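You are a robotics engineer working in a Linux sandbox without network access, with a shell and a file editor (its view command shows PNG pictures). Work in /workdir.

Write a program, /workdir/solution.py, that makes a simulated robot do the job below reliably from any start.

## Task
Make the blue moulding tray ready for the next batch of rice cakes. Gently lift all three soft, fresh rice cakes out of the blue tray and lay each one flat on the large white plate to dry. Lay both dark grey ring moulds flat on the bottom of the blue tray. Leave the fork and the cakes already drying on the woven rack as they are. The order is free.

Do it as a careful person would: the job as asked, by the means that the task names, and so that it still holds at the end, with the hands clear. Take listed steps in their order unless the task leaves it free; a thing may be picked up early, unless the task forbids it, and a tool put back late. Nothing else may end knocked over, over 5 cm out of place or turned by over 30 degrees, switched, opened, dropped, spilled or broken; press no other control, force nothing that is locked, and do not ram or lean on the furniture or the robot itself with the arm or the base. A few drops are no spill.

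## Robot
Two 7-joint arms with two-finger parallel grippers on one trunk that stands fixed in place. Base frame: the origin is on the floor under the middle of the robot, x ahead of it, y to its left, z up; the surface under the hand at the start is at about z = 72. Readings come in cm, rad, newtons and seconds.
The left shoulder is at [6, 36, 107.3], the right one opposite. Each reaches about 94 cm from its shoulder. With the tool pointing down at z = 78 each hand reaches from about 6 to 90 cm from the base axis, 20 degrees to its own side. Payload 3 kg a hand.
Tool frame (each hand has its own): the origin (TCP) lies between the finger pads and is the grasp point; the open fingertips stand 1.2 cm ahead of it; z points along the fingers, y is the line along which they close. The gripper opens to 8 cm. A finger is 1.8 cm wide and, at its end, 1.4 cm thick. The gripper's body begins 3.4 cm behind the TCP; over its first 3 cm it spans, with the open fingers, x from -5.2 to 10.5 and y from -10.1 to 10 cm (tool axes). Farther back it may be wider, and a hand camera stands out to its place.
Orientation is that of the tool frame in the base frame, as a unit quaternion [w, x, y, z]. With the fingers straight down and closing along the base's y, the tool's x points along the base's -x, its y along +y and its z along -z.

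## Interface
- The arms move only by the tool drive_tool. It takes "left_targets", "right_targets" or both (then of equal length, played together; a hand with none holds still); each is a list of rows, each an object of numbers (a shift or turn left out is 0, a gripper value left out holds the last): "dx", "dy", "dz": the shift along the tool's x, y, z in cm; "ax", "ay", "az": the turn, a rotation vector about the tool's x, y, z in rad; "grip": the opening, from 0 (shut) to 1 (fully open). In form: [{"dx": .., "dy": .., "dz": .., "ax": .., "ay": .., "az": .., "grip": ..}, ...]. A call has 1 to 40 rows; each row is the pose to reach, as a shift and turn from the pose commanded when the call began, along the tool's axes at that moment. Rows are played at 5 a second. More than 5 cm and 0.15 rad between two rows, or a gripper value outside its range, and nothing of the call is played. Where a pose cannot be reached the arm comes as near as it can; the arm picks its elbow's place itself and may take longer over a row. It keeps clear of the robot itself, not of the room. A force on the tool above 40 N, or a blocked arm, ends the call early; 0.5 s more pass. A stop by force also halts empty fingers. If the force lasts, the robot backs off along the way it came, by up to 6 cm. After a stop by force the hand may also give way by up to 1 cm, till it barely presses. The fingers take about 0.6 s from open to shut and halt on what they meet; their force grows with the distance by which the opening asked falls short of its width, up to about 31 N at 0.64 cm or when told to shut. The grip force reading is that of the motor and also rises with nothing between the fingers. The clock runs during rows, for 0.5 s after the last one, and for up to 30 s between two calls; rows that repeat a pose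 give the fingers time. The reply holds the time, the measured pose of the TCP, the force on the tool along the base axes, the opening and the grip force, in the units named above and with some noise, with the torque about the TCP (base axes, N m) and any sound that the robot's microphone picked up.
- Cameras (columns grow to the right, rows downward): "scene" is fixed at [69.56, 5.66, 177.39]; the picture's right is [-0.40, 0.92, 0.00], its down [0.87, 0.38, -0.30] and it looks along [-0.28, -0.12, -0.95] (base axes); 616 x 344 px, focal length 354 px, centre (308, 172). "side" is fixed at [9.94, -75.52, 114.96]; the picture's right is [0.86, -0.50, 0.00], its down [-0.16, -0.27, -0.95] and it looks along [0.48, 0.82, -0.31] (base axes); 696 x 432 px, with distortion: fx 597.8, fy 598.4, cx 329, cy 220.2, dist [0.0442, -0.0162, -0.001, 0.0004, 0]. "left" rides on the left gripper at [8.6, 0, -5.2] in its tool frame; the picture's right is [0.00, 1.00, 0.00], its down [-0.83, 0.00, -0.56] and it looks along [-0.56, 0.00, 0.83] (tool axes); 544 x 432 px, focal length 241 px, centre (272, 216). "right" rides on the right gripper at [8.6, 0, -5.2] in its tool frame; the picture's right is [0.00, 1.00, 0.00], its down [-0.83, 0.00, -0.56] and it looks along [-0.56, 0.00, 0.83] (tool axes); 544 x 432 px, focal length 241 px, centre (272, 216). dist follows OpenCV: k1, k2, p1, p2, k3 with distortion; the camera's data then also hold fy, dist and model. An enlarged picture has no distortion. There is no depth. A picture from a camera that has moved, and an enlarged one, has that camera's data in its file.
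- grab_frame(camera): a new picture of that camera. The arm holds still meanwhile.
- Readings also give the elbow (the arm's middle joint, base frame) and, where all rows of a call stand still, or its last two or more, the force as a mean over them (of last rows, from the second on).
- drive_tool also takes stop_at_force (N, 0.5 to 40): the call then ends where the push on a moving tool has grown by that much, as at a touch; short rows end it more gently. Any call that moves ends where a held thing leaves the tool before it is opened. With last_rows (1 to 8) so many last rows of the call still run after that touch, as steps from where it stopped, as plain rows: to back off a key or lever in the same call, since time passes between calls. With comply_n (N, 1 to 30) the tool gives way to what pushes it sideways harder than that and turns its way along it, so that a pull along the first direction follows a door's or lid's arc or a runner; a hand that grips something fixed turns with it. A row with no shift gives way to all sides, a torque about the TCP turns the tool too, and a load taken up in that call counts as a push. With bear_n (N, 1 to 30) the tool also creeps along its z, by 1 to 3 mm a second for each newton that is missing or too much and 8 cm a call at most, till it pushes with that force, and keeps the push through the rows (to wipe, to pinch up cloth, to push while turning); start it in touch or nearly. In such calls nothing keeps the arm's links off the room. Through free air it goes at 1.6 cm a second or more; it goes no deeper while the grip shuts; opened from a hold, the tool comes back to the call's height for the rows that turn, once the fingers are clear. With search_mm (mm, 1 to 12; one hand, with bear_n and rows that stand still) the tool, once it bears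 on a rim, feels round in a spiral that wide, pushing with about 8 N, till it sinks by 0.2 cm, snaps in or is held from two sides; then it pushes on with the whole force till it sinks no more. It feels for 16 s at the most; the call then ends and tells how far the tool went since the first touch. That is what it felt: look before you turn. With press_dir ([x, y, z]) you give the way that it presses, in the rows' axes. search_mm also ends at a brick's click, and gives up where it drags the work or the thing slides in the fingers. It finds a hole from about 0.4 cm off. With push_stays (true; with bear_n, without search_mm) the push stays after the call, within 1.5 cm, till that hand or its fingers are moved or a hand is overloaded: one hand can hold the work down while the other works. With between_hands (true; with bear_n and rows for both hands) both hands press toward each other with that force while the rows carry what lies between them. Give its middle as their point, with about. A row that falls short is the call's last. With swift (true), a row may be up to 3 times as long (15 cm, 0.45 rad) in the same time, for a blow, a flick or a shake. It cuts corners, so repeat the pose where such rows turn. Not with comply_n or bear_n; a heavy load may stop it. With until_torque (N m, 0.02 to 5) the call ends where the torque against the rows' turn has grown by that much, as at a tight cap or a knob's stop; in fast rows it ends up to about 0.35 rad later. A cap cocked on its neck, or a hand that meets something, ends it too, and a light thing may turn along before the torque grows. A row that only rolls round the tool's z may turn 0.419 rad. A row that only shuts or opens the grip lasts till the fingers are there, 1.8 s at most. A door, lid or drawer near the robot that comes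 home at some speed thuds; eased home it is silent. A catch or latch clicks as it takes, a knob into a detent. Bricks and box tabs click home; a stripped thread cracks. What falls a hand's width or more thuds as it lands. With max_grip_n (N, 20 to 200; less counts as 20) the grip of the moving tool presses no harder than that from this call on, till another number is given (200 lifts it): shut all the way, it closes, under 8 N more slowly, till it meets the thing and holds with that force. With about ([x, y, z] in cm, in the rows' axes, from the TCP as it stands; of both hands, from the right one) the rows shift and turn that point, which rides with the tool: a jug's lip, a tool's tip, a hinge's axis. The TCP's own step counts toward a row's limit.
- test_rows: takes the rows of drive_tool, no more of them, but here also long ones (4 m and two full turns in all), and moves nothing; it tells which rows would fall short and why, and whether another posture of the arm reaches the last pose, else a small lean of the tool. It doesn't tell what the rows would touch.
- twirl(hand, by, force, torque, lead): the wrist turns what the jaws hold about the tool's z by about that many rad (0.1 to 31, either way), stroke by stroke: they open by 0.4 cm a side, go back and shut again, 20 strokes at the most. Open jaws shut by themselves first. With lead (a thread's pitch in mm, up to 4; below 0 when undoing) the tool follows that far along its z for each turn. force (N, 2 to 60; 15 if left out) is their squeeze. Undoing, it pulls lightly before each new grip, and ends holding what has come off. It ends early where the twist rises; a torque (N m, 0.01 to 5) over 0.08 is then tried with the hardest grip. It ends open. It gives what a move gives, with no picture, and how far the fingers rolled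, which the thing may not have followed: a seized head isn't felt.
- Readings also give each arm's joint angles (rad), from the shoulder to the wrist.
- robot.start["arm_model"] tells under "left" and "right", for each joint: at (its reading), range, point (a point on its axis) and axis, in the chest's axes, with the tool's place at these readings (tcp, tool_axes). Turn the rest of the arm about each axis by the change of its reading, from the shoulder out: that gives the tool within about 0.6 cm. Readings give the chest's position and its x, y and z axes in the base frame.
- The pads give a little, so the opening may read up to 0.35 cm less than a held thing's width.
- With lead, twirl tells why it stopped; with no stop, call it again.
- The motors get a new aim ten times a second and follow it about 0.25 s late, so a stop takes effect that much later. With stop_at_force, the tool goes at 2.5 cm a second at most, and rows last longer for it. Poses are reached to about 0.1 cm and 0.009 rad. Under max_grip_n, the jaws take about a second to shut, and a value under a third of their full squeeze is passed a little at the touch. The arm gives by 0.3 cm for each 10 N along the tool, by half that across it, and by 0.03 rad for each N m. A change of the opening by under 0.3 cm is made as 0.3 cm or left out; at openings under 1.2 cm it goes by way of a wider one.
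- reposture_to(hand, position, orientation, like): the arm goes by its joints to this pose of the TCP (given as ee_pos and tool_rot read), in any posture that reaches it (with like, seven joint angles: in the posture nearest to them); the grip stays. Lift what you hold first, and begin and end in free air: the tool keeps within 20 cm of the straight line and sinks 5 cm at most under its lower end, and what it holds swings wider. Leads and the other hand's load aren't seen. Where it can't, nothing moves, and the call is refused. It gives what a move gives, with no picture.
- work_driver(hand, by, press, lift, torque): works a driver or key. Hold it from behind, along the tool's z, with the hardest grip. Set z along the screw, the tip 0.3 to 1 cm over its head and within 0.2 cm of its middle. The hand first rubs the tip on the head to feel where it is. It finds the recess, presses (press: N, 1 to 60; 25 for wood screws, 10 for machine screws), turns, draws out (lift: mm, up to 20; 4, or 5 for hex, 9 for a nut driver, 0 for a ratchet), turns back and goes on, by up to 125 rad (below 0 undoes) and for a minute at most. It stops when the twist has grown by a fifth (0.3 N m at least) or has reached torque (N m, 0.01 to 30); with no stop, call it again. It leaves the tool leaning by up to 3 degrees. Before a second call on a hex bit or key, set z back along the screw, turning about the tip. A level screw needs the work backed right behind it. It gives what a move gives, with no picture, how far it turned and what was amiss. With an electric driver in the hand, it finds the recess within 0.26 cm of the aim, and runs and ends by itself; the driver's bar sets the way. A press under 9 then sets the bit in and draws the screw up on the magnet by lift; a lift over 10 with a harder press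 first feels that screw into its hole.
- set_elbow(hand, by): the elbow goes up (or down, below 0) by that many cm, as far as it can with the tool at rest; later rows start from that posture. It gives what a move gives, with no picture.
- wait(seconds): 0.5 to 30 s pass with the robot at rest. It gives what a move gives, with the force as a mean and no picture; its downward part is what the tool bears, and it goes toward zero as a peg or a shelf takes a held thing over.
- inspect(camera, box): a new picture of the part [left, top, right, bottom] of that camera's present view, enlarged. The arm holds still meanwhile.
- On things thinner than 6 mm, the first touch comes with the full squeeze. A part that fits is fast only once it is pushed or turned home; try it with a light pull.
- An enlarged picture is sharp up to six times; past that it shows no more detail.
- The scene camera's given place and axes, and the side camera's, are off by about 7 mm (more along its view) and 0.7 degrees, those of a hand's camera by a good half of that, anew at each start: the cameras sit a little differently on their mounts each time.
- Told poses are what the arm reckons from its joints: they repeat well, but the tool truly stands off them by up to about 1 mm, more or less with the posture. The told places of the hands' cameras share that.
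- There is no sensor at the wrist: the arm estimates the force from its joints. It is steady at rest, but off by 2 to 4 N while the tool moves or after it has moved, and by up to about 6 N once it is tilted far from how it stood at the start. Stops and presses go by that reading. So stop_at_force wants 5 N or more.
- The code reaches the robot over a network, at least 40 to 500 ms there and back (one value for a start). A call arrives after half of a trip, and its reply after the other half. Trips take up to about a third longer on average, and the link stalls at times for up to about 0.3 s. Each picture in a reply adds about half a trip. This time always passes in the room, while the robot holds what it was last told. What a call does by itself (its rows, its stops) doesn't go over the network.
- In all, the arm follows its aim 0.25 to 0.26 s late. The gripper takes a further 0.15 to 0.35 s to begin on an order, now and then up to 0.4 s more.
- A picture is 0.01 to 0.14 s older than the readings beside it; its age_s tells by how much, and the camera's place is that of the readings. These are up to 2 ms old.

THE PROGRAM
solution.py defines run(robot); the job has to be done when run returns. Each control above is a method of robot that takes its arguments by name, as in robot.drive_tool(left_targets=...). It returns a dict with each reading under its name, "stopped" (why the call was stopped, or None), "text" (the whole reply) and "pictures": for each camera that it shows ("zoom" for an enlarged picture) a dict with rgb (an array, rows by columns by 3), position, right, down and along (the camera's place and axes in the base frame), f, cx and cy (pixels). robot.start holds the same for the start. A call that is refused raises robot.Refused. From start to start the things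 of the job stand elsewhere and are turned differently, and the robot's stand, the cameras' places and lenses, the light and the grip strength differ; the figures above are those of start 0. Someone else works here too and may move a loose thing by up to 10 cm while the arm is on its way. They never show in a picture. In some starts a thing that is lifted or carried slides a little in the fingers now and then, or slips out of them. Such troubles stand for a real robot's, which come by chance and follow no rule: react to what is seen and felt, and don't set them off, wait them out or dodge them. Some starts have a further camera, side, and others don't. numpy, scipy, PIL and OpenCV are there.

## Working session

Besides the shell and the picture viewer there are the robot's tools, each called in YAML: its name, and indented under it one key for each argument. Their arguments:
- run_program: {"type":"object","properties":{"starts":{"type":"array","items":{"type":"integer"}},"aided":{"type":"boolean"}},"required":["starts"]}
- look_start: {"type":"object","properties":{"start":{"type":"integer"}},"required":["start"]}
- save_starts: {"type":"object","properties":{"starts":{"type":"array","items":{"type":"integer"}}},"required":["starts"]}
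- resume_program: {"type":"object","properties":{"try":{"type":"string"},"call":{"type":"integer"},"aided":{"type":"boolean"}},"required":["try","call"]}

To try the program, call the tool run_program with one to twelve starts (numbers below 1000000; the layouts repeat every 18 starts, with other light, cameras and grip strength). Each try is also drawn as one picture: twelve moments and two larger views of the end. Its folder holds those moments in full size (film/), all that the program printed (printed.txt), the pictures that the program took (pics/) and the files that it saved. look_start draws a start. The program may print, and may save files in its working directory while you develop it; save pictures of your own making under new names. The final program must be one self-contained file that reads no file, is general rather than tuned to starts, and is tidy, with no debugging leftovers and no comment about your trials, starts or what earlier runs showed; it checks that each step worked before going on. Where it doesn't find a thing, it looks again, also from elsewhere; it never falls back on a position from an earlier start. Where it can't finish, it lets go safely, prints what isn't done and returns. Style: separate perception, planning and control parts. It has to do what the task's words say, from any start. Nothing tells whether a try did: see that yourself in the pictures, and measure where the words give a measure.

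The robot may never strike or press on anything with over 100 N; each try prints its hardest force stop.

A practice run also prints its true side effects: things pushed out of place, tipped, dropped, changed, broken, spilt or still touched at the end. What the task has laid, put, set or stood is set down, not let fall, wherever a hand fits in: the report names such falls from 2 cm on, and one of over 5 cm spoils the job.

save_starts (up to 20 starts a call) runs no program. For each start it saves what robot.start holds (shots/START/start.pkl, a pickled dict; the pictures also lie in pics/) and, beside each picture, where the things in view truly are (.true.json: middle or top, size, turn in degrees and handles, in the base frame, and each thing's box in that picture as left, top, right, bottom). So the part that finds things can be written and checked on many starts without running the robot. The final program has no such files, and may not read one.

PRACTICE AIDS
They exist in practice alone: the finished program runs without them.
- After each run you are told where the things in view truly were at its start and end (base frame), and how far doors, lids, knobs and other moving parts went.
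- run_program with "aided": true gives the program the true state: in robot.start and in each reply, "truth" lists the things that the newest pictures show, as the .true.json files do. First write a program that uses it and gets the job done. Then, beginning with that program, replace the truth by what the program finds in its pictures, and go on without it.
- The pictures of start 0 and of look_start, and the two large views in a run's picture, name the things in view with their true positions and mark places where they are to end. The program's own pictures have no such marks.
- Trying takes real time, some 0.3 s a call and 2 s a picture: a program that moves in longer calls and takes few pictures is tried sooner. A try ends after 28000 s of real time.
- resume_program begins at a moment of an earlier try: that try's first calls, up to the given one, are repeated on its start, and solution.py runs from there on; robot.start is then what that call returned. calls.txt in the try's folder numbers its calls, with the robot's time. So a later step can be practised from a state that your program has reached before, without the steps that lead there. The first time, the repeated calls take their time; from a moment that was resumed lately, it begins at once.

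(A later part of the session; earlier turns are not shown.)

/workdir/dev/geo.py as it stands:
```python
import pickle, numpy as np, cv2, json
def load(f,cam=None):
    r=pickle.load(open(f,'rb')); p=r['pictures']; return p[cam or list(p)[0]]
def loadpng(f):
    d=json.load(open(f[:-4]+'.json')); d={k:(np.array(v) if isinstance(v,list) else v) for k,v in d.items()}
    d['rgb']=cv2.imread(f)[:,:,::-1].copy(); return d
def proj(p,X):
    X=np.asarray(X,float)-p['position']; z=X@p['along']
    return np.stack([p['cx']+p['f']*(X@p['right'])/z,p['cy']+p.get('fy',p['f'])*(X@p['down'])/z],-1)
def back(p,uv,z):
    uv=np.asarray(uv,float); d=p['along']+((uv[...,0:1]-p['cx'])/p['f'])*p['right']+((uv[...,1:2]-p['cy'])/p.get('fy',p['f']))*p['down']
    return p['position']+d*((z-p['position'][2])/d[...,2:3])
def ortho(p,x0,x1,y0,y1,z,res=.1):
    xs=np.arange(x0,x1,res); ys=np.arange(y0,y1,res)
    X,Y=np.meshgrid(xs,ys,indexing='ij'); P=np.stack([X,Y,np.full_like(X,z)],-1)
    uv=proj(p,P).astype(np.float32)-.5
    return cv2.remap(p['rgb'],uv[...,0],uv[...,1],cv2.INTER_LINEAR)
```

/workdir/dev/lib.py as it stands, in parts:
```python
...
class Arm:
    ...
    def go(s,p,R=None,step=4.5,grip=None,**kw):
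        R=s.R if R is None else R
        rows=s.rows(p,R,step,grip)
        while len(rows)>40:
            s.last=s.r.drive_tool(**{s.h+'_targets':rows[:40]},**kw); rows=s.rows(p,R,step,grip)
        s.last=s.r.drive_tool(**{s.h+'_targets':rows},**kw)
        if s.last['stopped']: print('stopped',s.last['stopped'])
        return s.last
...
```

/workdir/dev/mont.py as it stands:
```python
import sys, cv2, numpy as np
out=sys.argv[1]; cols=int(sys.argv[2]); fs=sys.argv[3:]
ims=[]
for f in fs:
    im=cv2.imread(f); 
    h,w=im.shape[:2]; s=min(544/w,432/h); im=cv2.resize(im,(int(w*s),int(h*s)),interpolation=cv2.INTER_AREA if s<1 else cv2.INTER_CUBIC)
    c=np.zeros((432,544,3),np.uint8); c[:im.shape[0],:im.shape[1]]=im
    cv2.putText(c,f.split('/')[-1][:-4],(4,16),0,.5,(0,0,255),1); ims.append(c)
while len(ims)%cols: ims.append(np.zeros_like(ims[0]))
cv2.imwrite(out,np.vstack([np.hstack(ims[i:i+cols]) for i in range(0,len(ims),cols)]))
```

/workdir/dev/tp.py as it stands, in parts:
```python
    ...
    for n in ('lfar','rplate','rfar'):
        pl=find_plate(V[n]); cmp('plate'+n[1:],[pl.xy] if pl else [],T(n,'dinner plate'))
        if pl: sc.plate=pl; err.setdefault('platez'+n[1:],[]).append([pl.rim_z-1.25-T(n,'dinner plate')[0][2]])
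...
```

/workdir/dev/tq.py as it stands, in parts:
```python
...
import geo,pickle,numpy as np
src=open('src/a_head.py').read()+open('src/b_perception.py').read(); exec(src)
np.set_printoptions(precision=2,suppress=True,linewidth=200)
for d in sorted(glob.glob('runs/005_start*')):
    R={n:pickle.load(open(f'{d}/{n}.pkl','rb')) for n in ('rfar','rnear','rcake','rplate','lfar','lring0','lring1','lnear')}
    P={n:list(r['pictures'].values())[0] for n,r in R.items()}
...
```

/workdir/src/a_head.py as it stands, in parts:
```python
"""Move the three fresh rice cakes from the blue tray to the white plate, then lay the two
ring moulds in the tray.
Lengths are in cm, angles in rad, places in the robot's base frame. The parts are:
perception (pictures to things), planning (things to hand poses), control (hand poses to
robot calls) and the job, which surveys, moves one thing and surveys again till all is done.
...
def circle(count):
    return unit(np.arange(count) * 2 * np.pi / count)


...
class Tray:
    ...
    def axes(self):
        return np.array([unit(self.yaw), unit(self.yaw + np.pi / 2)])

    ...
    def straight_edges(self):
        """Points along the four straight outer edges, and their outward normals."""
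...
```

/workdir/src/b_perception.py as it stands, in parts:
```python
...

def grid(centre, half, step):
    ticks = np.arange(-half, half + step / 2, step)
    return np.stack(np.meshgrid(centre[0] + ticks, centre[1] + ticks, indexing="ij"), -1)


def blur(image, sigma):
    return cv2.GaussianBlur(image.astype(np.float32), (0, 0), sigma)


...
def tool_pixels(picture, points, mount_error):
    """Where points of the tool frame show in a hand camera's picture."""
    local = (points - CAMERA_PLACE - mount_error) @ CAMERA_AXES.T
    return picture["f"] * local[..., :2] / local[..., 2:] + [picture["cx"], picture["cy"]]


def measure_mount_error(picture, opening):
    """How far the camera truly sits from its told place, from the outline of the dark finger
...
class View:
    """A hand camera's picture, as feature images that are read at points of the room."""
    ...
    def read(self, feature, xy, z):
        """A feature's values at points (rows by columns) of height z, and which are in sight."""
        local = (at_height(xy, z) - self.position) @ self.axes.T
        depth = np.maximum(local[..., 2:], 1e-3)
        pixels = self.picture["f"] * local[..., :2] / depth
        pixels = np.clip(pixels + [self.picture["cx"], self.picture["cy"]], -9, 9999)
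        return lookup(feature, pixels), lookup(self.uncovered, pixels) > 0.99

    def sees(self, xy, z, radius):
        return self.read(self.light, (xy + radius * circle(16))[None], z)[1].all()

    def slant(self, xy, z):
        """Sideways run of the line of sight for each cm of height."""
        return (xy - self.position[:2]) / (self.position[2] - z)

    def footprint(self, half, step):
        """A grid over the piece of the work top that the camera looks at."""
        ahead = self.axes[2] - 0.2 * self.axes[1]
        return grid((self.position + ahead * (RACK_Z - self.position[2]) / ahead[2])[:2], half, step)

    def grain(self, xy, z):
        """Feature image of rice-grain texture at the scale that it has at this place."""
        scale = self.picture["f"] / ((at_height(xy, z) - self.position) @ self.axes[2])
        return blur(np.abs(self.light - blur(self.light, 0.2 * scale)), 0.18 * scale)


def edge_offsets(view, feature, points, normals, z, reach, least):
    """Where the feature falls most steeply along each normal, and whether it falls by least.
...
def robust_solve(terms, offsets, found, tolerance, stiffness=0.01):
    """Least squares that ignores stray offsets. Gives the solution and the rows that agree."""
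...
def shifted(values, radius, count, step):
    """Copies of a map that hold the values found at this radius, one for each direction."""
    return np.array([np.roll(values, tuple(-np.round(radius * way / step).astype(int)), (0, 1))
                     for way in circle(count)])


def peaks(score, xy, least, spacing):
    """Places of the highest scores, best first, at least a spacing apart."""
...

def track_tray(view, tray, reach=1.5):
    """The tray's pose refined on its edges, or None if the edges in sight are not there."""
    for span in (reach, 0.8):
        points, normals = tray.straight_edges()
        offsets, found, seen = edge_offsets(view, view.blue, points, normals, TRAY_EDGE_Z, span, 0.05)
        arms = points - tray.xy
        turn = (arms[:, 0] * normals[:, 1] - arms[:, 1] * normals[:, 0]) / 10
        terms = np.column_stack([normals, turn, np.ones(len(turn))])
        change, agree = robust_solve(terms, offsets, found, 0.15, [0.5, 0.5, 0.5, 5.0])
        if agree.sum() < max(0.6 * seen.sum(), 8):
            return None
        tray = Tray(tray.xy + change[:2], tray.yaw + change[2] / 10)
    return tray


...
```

```bash
cd /workdir && cat > dev/tfit.py <<'EOF'
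import sys,glob,time; sys.path.insert(0,'dev')
import geo,pickle,numpy as np
src=open('src/a_head.py').read()+open('src/b_perception.py').read(); exec(src)
np.set_printoptions(precision=3,suppress=True,linewidth=200)
A=[];B=[];PA=[];PB=[]
for d in sorted(glob.glob('runs/005_start*')):
    R={n:pickle.load(open(f'{d}/{n}.pkl','rb')) for n in ('rfar','rnear','rcake','rplate','lfar','lring0','lring1','lnear')}
    P={n:list(r['pictures'].values())[0] for n,r in R.items()}
    me={h:measure_mount_error(P[h+'far'],8.) for h in 'rl'}
    V={n:View(p,me[n[0]][0],8.) for n,p in P.items()}
    for n in ('rnear','rcake','lnear'):
        t=[t for t in R[n]['truth'] if t['name']=='blue tray'][0]
        tr=Tray(np.array(t['top'][:2]),np.radians(t['yaw'])); dz=t['top'][2]-72.3
        pts,nr=tr.straight_edges()
        off,found,seen=edge_offsets(V[n],V[n].blue,pts,nr,77.2+dz,1.5,.05)
        rise=(V[n].slant(pts,77.2)*nr).sum(1); ax=np.abs(nr@tr.axes.T).round()
        for i in np.where(found)[0]: A.append([*ax[i],rise[i],n=='rcake']); B.append(off[i])
    for n in ('rfar','lfar','rplate'):
        t=[t for t in R[n]['truth'] if t['name']=='dinner plate'][0]
        nr=circle(96); pts=np.array(t['centre'][:2])+13.4*nr; z=t['centre'][2]+1.25
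        off,found,seen=edge_offsets(V[n],V[n].white,pts,nr,z,1.5,.06)
        rise=(V[n].slant(pts,z)*nr).sum(1)
        for i in np.where(found)[0]: PA.append([rise[i],n=='rplate']); PB.append(off[i])
A=np.array(A);B=np.array(B);PA=np.array(PA);PB=np.array(PB)
for ax in (0,1):
  for low in (0,1):
    for lo,hi in ((-1,0),(0,.2),(.2,.4),(.4,.7),(.7,1.2),(1.2,2),(2,3),(3,5)):
        m=(A[:,ax]==1)&(A[:,2]>lo)&(A[:,2]<=hi)&(A[:,3]==low)
        if m.sum()>5: print('tray ax',ax,'low',low,lo,hi,m.sum(),np.percentile(B[m],[15,50,85]))
for low in (0,1):
    for lo,hi in ((-1,-.3),(-.3,0),(0,.2),(.2,.4),(.4,.7),(.7,1.2),(1.2,2),(2,3),(3,5)):
        m=(PA[:,0]>lo)&(PA[:,0]<=hi)&(PA[:,1]==low)
        if m.sum()>5: print('plate low',low,lo,hi,m.sum(),np.percentile(PB[m],[15,50,85]))
EOF
python3 dev/tfit.py; python3 dev/mont.py dev/m.png 3 runs/005_start25/pics/00[0-9]_left.png runs/005_start25/pics/00[0-9]_right.png; ls runs/005_start25/pics
```

```text
tray ax 0 low 0 0.2 0.4 288 [-0.39  -0.258 -0.01 ]
tray ax 0 low 0 0.4 0.7 1082 [-0.467 -0.151  0.148]
tray ax 0 low 0 0.7 1.2 160 [-0.435 -0.091  0.005]
tray ax 0 low 1 0.7 1.2 26 [-0.361 -0.317 -0.273]
tray ax 0 low 1 1.2 2 81 [-0.497 -0.368 -0.185]
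tray ax 1 low 0 0 0.2 44 [0.028 0.158 0.356]
tray ax 1 low 0 0.2 0.4 966 [-0.321 -0.16   0.004]
tray ax 1 low 0 0.4 0.7 1067 [-0.322 -0.111  0.06 ]
tray ax 1 low 1 1.2 2 35 [-0.149 -0.057 -0.003]
tray ax 1 low 1 2 3 239 [-0.341 -0.081  0.139]
plate low 0 -1 -0.3 161 [-0.283  0.067  0.429]
plate low 0 -0.3 0 530 [-0.03   0.178  0.452]
plate low 0 0 0.2 271 [-0.008  0.198  0.372]
plate low 0 0.2 0.4 236 [-0.026  0.24   0.451]
plate low 0 0.4 0.7 384 [-0.003  0.308  0.582]
plate low 0 0.7 1.2 641 [-0.014  0.446  0.889]
plate low 0 1.2 2 24 [0.465 0.594 0.662]
plate low 1 -1 -0.3 30 [-0.213  0.107  0.708]
plate low 1 -0.3 0 20 [-0.062  0.138  0.187]
plate low 1 0 0.2 15 [0.045 0.161 0.199]
plate low 1 0.2 0.4 88 [0.009 0.163 0.724]
plate low 1 0.4 0.7 129 [-0.025  0.13   0.41 ]
plate low 1 0.7 1.2 172 [-0.007  0.171  0.337]
plate low 1 1.2 2 231 [0.091 0.616 1.083]
plate low 1 2 3 57 [-0.29   0.766  1.24 ]
000_left.json
000_left.png
000_right.json
000_right.png
000_scene.json
000_scene.png
000_side.json
000_side.png
003_right.json
003_right.png
006_right.json
006_right.png
008_right.json
008_right.png
010_right.json
010_right.png
014_left.json
014_left.png
017_left.json
017_left.png
020_left.json
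020_left.png
024_left.json
024_left.png
```

View /workdir/dev/m.png

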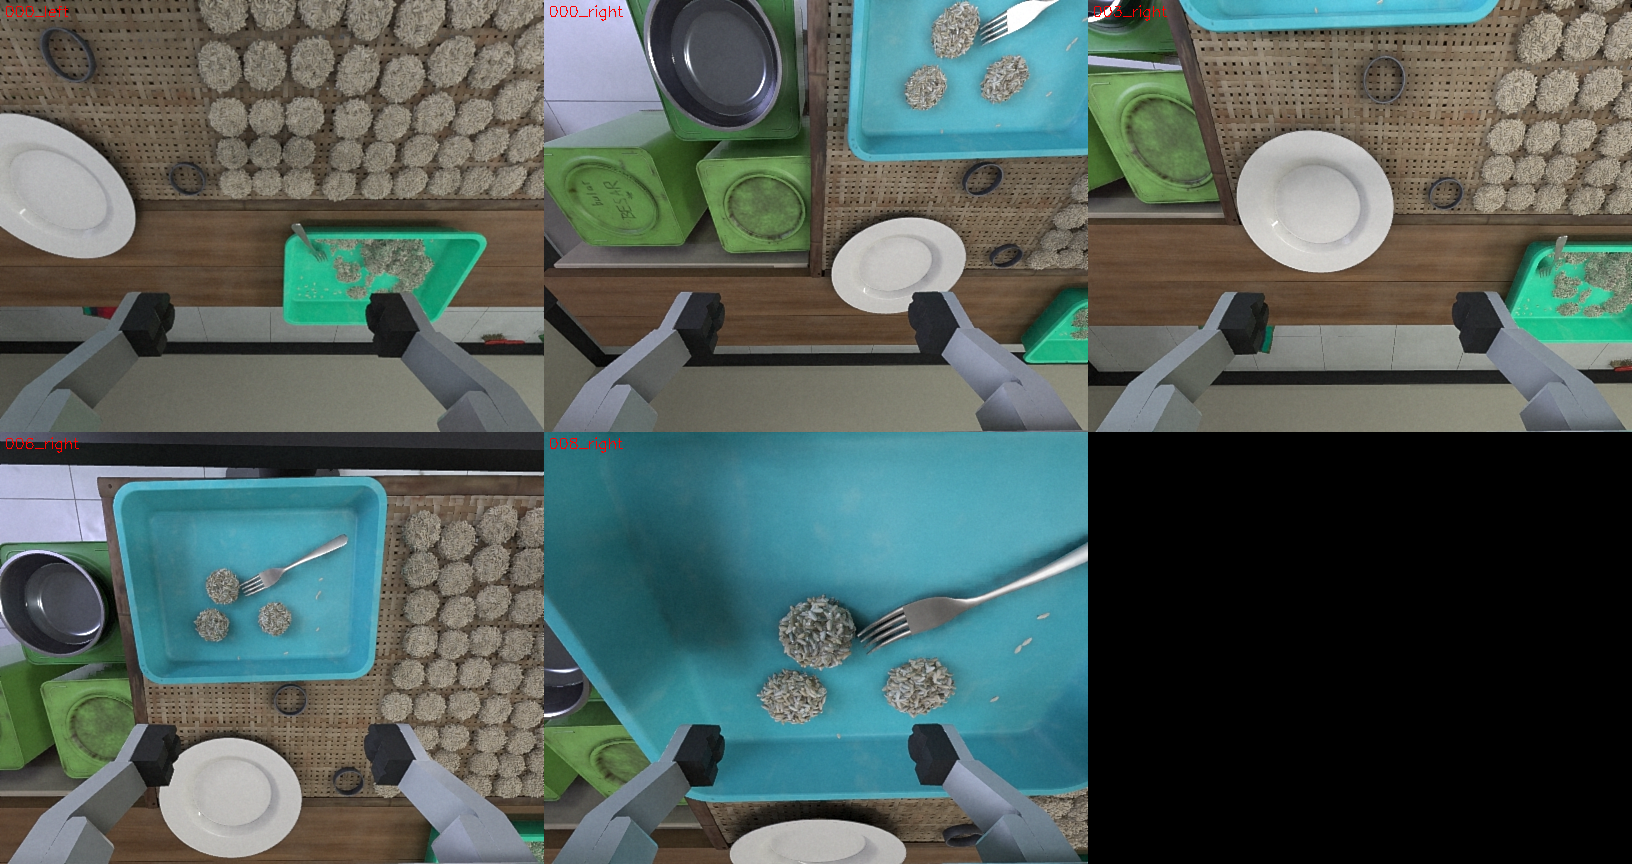

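```bash
cd /workdir && cat > src/a_head.py <<'EOF'
"""Move the three fresh rice cakes from the blue tray to the white plate, then lay the two
ring moulds in the tray.

Lengths are in cm, angles in rad, places in the robot's base frame. The parts are:
perception (pictures to things), planning (things to hand poses), control (hand poses to
robot calls) and the job, which surveys, moves one thing and surveys again till all is done.
"""
from dataclasses import dataclass, field, replace
from itertools import combinations, product
from typing import Optional

import cv2
import numpy as np
from scipy.optimize import minimize
from scipy.spatial.transform import Rotation


@dataclass(frozen=True)
class Kind:
    """A kind of thing to be moved: how many there are, where they go, their size, and the
    openings of the hand with which one is approached, held and let go."""
    name: str
    count: int
    destination: str
    radius: float
    height: float
    approach: float
    hold: float
    release: float


CAKE = Kind("rice cake", 3, "plate", radius=2.5, height=1.7, approach=6.4, hold=4.2, release=5.6)
RING = Kind("ring mould", 2, "tray", radius=2.95, height=1.2, approach=7.4, hold=0.0, release=7.0)
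RING_WALL = 0.35

# What the things lie on.
RACK_Z = 72.0
PLATE_RADIUS, PLATE_WELL, PLATE_SHOULDER = 13.55, 6.7, 8.8
PLATE_FLOOR_Z, PLATE_SHOULDER_Z, PLATE_RIM_Z = 72.8, 74.25, 74.8
TRAY_HALF, TRAY_CORNER = np.array([18.15, 14.0]), 3.0
TRAY_FLOOR_Z, TRAY_RIM_Z = 72.35, 77.25
TRAY_RIM_WIDTH, TRAY_WALL_INSET = 1.3, 3.2

# The robot. The hand's measures are in its tool frame.
SIDES = {"left": 1, "right": -1}
SHOULDER = np.array([6.0, 36.0, 107.3])
WRIST_REACH, WRIST_BACK, WRIST_ASIDE = (26.0, 71.3), 20.73, 8.8
WRIST_TURN, WRIST_TURN_MIDDLE = 2.65, np.pi / 4
FULL_OPENING = 8.0
CAMERA_PLACE = np.array([8.645, 0.0, -5.22])
CAMERA_AXES = np.array([[0.0, 1.0, 0.0], [-0.8271, 0.0, -0.562], [-0.562, 0.0, 0.8271]])


class StepFailed(Exception):
    """A step did not have its effect. The job looks again and goes on from what it sees."""


def unit(angle):
    return np.stack([np.cos(angle), np.sin(angle)], -1)


def circle(count):
    return unit(np.arange(count) * 2 * np.pi / count)


def grid(centre, half, step):
    ticks = np.arange(-half, half + step / 2, step)
    return np.stack(np.meshgrid(centre[0] + ticks, centre[1] + ticks, indexing="ij"), -1)


def at_height(xy, z):
    xy = np.asarray(xy, float)
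    return np.concatenate([xy, np.broadcast_to(z, xy.shape[:-1])[..., None]], -1)


def distance(a, b):
    """Horizontal distance."""
    return np.linalg.norm(np.asarray(a)[..., :2] - np.asarray(b)[..., :2], axis=-1)


@dataclass
class Tray:
    xy: np.ndarray
    yaw: float
    rim_z = TRAY_RIM_Z
    floor_inset = TRAY_WALL_INSET

    @property
    def axes(self):
        return np.array([unit(self.yaw), unit(self.yaw + np.pi / 2)])

    def inset(self, xy):
        """How far points lie inside the outer edge (below 0: outside)."""
        beyond = np.abs((np.asarray(xy) - self.xy) @ self.axes.T) - (TRAY_HALF - TRAY_CORNER)
        return (TRAY_CORNER - np.linalg.norm(np.maximum(beyond, 0), axis=-1)
                - np.minimum(beyond.max(-1), 0))

    def height(self, xy):
        return np.interp(self.inset(xy), [TRAY_RIM_WIDTH, TRAY_WALL_INSET],
                         [TRAY_RIM_Z, TRAY_FLOOR_Z])

    def outline(self):
        """Points along the four straight outer edges, and their outward normals."""
        points, normals = [], []
        for axis, sign in product((0, 1), (1, -1)):
            length = TRAY_HALF[1 - axis] - TRAY_CORNER
            for along in np.arange(-length, length, 0.7):
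                normals.append(sign * self.axes[axis])
                points.append(self.xy + normals[-1] * TRAY_HALF[axis]
                              + along * self.axes[1 - axis])
        return np.array(points), np.array(normals)


@dataclass
class Plate:
    xy: np.ndarray
    rim_z = PLATE_RIM_Z
    floor_inset = PLATE_RADIUS - PLATE_WELL

    def inset(self, xy):
        """How far points lie inside the outer edge (below 0: outside)."""
        return PLATE_RADIUS - distance(xy, self.xy)

    def height(self, xy):
        return np.interp(distance(xy, self.xy), [PLATE_WELL, PLATE_SHOULDER, PLATE_RADIUS],
                         [PLATE_FLOOR_Z, PLATE_SHOULDER_Z, PLATE_RIM_Z])


@dataclass(eq=False)
class Thing:
    """A cake or a ring on a support ("tray", "plate" or "rack"), whose height there is ground.
    Its match is the share of its outline that was seen."""
    kind: Kind
    support: str
    xy: np.ndarray
    ground: float
    match: float = 0.0

    @property
    def middle(self):
        return self.ground + self.kind.height / 2


@dataclass
class Scene:
    """What is known of the work place. Dishes are the tray and the plate, by name. Clutter holds,
    for each support, top points of what lies there and is to be left alone."""
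    dishes: dict = field(default_factory=dict)
    things: list = field(default_factory=list)
    clutter: dict = field(default_factory=dict)

    def of_kind(self, kind):
        return [thing for thing in self.things if thing.kind is kind]

    def on(self, support):
        return [thing for thing in self.things if thing.support == support]

    def ground(self, support, xy):
        return RACK_Z if support == "rack" else float(self.dishes[support].height(xy))

    def add(self, things):
        """Take in newly seen things; each replaces what was known at its place."""
        self.things = things + [old for old in self.things
                                if all(distance(old.xy, new.xy) > 2 for new in things)]

    def clear(self, support):
        self.things = [thing for thing in self.things if thing.support != support]
        self.clutter.pop(support, None)


EOF
python3 - <<'EOF'
import re
s=open('/workdir/src/b_perception.py').read()
a=s.index('def grid('); b=s.index('def blur(')
s=s[:a]+s[b:]
i=s.index('def track_tray(')
s=s[:i]+'''def track_tray(view, tray):
    """The tray's pose refined on its edges, or None if the edges in sight are not there."""
    for span in (1.5, 0.8):
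        points, normals = tray.outline()
        offsets, found, seen = edge_offsets(view, view.blue, points, normals, TRAY_RIM_Z, span, 0.05)
        arms = points - tray.xy
        turn = (arms[:, 0] * normals[:, 1] - arms[:, 1] * normals[:, 0]) / 10
        rise = (view.slant(points, TRAY_RIM_Z) * normals).sum(1)
        change, agree = robust_solve(np.column_stack([normals, turn, rise]), offsets, found, 0.15,
                                     [2.0, 2.0, 2.0, 5.0])
        if agree.sum() < max(0.6 * seen.sum(), 8):
            return None
        tray = Tray(tray.xy + change[:2], tray.yaw + change[2] / 10)
    return tray


def find_tray(view):
    """The tray: a blue rectangle of the right size, wholly in sight."""
    step = 0.3
    xy = view.footprint(50, step)
    blue, seen = view.read(view.blue, xy, TRAY_RIM_Z)
    mask = cv2.morphologyEx(((blue > 0.3) & seen).astype(np.uint8), cv2.MORPH_OPEN, np.ones((3, 3)))
    count, labels, stats, _ = cv2.connectedComponentsWithStats(mask)
    if count < 2:
        return None
    patch = xy[labels == 1 + stats[1:, cv2.CC_STAT_AREA].argmax()].astype(np.float32)
    centre, size, degrees = cv2.minAreaRect(patch)
    if np.abs(np.sort(size)[::-1] - 2 * TRAY_HALF).max() > 2.5:
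        return None
    return track_tray(view, Tray(np.array(centre), np.radians(degrees + 90 * (size[1] > size[0]))))


def track_plate(view, plate):
    """The plate's place refined on its outline, or None if the outline is not there."""
    normals = circle(96)
    for span in (1.5, 1.0):
        points = plate.xy + PLATE_RADIUS * normals
        offsets, found, seen = edge_offsets(view, view.white, points, normals, PLATE_RIM_Z, span, 0.06)
        rise = (view.slant(points, PLATE_RIM_Z) * normals).sum(1)
        change, agree = robust_solve(np.column_stack([normals, rise]), offsets, found, 0.2,
                                     [0.3, 0.3, 0.5])
        if agree.sum() < max(0.6 * seen.sum(), 20) or abs(change[2]) > 1.2:
            return None
        plate = Plate(plate.xy + change[:2])
    return plate


def find_plate(view):
    """The plate: a disc of the right size that is whiter than what lies round it."""
    step = 0.5
    xy = view.footprint(60, step)
    white, seen = view.read(view.white, xy, PLATE_RIM_Z)
    inner, outer = (shifted(white, PLATE_RADIUS + d, 48, step) for d in (-0.9, 0.9))
    both = np.logical_and(*(shifted(seen, PLATE_RADIUS + d, 48, step) for d in (-0.9, 0.9)))
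    score = (np.tanh((inner - outer) / 0.3) * both).sum(0) / np.maximum(both.sum(0), 22)
    plates = (track_plate(view, Plate(place)) for place in peaks(score, xy, 0.5, 4)[:3])
    return next(filter(None, plates), None)


FIND_DISH = {"tray": find_tray, "plate": find_plate}
TRACK_DISH = {"tray": track_tray, "plate": track_plate}


def support_map(view, scene, support, step):
    """A grid over a support, the height of its ground, and the cells that show that support."""
    if support == "rack":
        xy, ground = view.footprint(min(50, 1.6 * (view.position[2] - RACK_Z)), step), RACK_Z
    else:
        centre = scene.dishes[support].xy
        xy, ground = grid(centre, 22, step), scene.ground(support, centre)
    level = ground + 0.7
    shows = view.read(view.light, xy, level)[1]
    for name, dish in scene.dishes.items():
        inset = dish.inset(xy - view.slant(xy, level) * (dish.rim_z - level))
        shows &= inset > 0.7 if name == support else (inset < -0.3) | (support == "tray")
    return xy, ground, shows


def cake_feature(view, support, place, z):
    """The feature in which rice stands out from this support, and by how much at least."""
    if support == "tray":
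        return -view.blue, 0.3
    if support == "plate":
        return np.log(view.grain(place, z) + 0.004), 0.9
    return blur(view.white + 2 * view.cool, 1.5), 0.3


def ring_feature(view, support):
    """The feature in which a ring stands out from this support, and by how much at least."""
    if support == "tray":
        return -view.blue, 0.12
    if support == "plate":
        return -view.white, 0.3
    return view.cool, 0.05


def rice_mask(view, scene, support, step):
    """A grid over a support and the cells that stand out from it as rice does."""
    xy, ground, shows = support_map(view, scene, support, step)
    if not shows.any():
        return xy, shows
    feature, contrast = cake_feature(view, support, xy[shows].mean(0), ground)
    values = view.read(feature, xy, ground + CAKE.height / 2)[0]
    return xy, shows & (values > np.percentile(values[shows], 35) + contrast)


def refine(view, scene, kind, support, xy):
    """A thing measured on its outline near a place, or None if no such outline is there."""
    level = scene.ground(support, xy) + kind.height / 2
    if kind is CAKE:
        feature, contrast = cake_feature(view, support, xy, level)
        half_height, least = 0.35, 0.12 * contrast
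    else:
        feature, contrast = ring_feature(view, support)
        half_height, least = RING.height / 2, 0.4 * contrast
    normals = circle(48)
    oval = unit(2 * np.arctan2(normals[:, 1], normals[:, 0]))
    terms = np.column_stack([normals, np.ones(len(normals)), oval])
    for span in (1.0, 0.7, 0.7):
        smear = half_height * np.abs(normals @ view.slant(xy, level))
        points = xy + (kind.radius + smear)[:, None] * normals
        offsets, found, _ = edge_offsets(view, feature, points, normals, level, span, least)
        change, agree = robust_solve(terms, offsets, found, 0.18, [0.1, 0.1, 0.3, 2.0, 2.0])
        xy = xy + change[:2]
    if agree.mean() < 0.45:
        return None
    return Thing(kind, support, xy, scene.ground(support, xy), agree.mean())


def cake_places(view, scene, support):
    """Middles of discs of rice."""
    step = 0.15
    xy, mask = rice_mask(view, scene, support, step)
    mask = (blur(mask, 0.25 / step) > 0.5).astype(np.uint8)
    depth = step * cv2.distanceTransform(mask, cv2.DIST_L2, 5)
    return peaks(np.where(depth < 4.5, blur(depth, 2), 0), xy, 1.4, 3.6)


def ring_places(view, scene, support):
    """Middles of grey circles that differ from the support both inside and outside."""
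    step = 0.2
    xy, ground, shows = support_map(view, scene, support, step)
    feature, contrast = ring_feature(view, support)
    level = ground + RING.height / 2
    values = blur(view.read(feature, xy, level)[0], 0.6)
    shows &= view.read(view.green, xy, level)[0] < 0.12
    radius = RING.radius - RING_WALL / 2
    wall, inner, outer = (shifted(values, radius + d, 20, step) for d in (0, -1.1, 1.1))
    standing_out = np.where(shifted(shows, radius, 20, step), wall - np.maximum(inner, outer), 0)
    return peaks(np.sort(standing_out, axis=0)[5:12].mean(0), xy, contrast, 4)


def find_things(view, scene, kind, support):
    things = []
    for place in (cake_places if kind is CAKE else ring_places)(view, scene, support):
        thing = refine(view, scene, kind, support, place)
        if thing and all(distance(thing.xy, other.xy) > 2 for other in things):
            things.append(thing)
    return things


def find_clutter(view, scene, support):
    """Top points of what else lies on a support: the fork, or the drying cakes."""
    step = 0.2
    if support == "tray":
        xy, ground, shows = support_map(view, scene, support, step)
        blue = view.read(view.blue, xy, ground + 0.6)[0]
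        mask = shows & (blue < 0.75 * cv2.morphologyEx(blue, cv2.MORPH_CLOSE, np.ones((21, 21))))
    else:
        xy, mask = rice_mask(view, scene, support, step)
        mask = blur(mask, 0.4 / step) > 0.6
    for thing in scene.things:
        mask &= distance(xy, thing.xy) > thing.kind.radius + 0.6
    _, labels, stats, _ = cv2.connectedComponentsWithStats(mask.astype(np.uint8))
    mask &= stats[labels, cv2.CC_STAT_AREA] * step ** 2 > 1.2
    floor = RACK_Z if support == "rack" else scene.ground(support, scene.dishes[support].xy)
    return at_height(xy[mask], floor + 1.5)


def observe(view, scene, support, kinds):
    """Add what a view shows on a support to the scene. Gives the things seen."""
    things = [thing for kind in kinds for thing in find_things(view, scene, kind, support)]
    scene.add(things)
    known = scene.clutter.get(support, np.zeros((0, 3)))
    hidden = np.array([not view.sees(point) for point in known], bool)
    scene.clutter[support] = np.concatenate([known[hidden], find_clutter(view, scene, support)])
    return things


def confirm_dish(view, scene, name):
    """Whether a dish is still about where the scene has it; if so, its place is refined."""
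    known = scene.dishes[name]
    dish = TRACK_DISH[name](view, known)
    if dish is None or distance(dish.xy, known.xy) > 1.2:
        return False
    scene.dishes[name] = dish
    return True


def measure_slide(before, after):
    """How far the cake between the fingers has slid from one view to the next, by the pattern of
    its grains; None if that pattern is gone."""
    column, row = tool_pixels(before.picture, np.array([0.6, 0, -0.2]), before.mount_error).astype(int)
    patch = blur(before.light, 1.0)[row - 20:row + 20, column - 30:column + 30]
    window = blur(after.light, 1.0)[row - 55:row + 55, column - 45:column + 45]
    _, likeness, _, corner = cv2.minMaxLoc(cv2.matchTemplate(window, patch, cv2.TM_CCOEFF_NORMED))
    pixels_per_cm = before.picture["f"] * CAMERA_PLACE[0] / (CAMERA_PLACE @ CAMERA_PLACE)
    print("NCC", round(likeness, 2), corner[0] - 15, corner[1] - 35)  # DEV
    return np.hypot(corner[0] - 15, corner[1] - 35) / pixels_per_cm if likeness > 0.5 else None


'''
s=s.replace('''    def sees(self, xy, z, radius):
        return self.read(self.light, (xy + radius * circle(16))[None], z)[1].all()
''','''    def sees(self, points):
        """Which points of the room are in sight."""
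        return self.read(self.light, points[None, :, :2], points[None, :, 2])[1][0]
''')
s=s.replace('''    known = scene.clutter.get(support, np.zeros((0, 3)))
    hidden = np.array([not view.sees(point) for point in known], bool)
    scene.clutter[support] = np.concatenate([known[hidden], find_clutter(view, scene, support)])
''','''    clutter, known = find_clutter(view, scene, support), scene.clutter.get(support, [])
    if len(known):
        clutter = np.concatenate([clutter, known[~view.sees(known)]])
    scene.clutter[support] = clutter
''')
open('/workdir/src/b_perception.py','w').write(s)
EOF
grep -n "def lookup" -A4 src/b_perception.py
```

```text
7:def lookup(image, pixels):
8-    """Interpolated values of an image at pixel places given in an array of rows by columns."""
9-    return cv2.remap(image, (pixels - 0.5).astype(np.float32), None, cv2.INTER_LINEAR)
10-
11-
```

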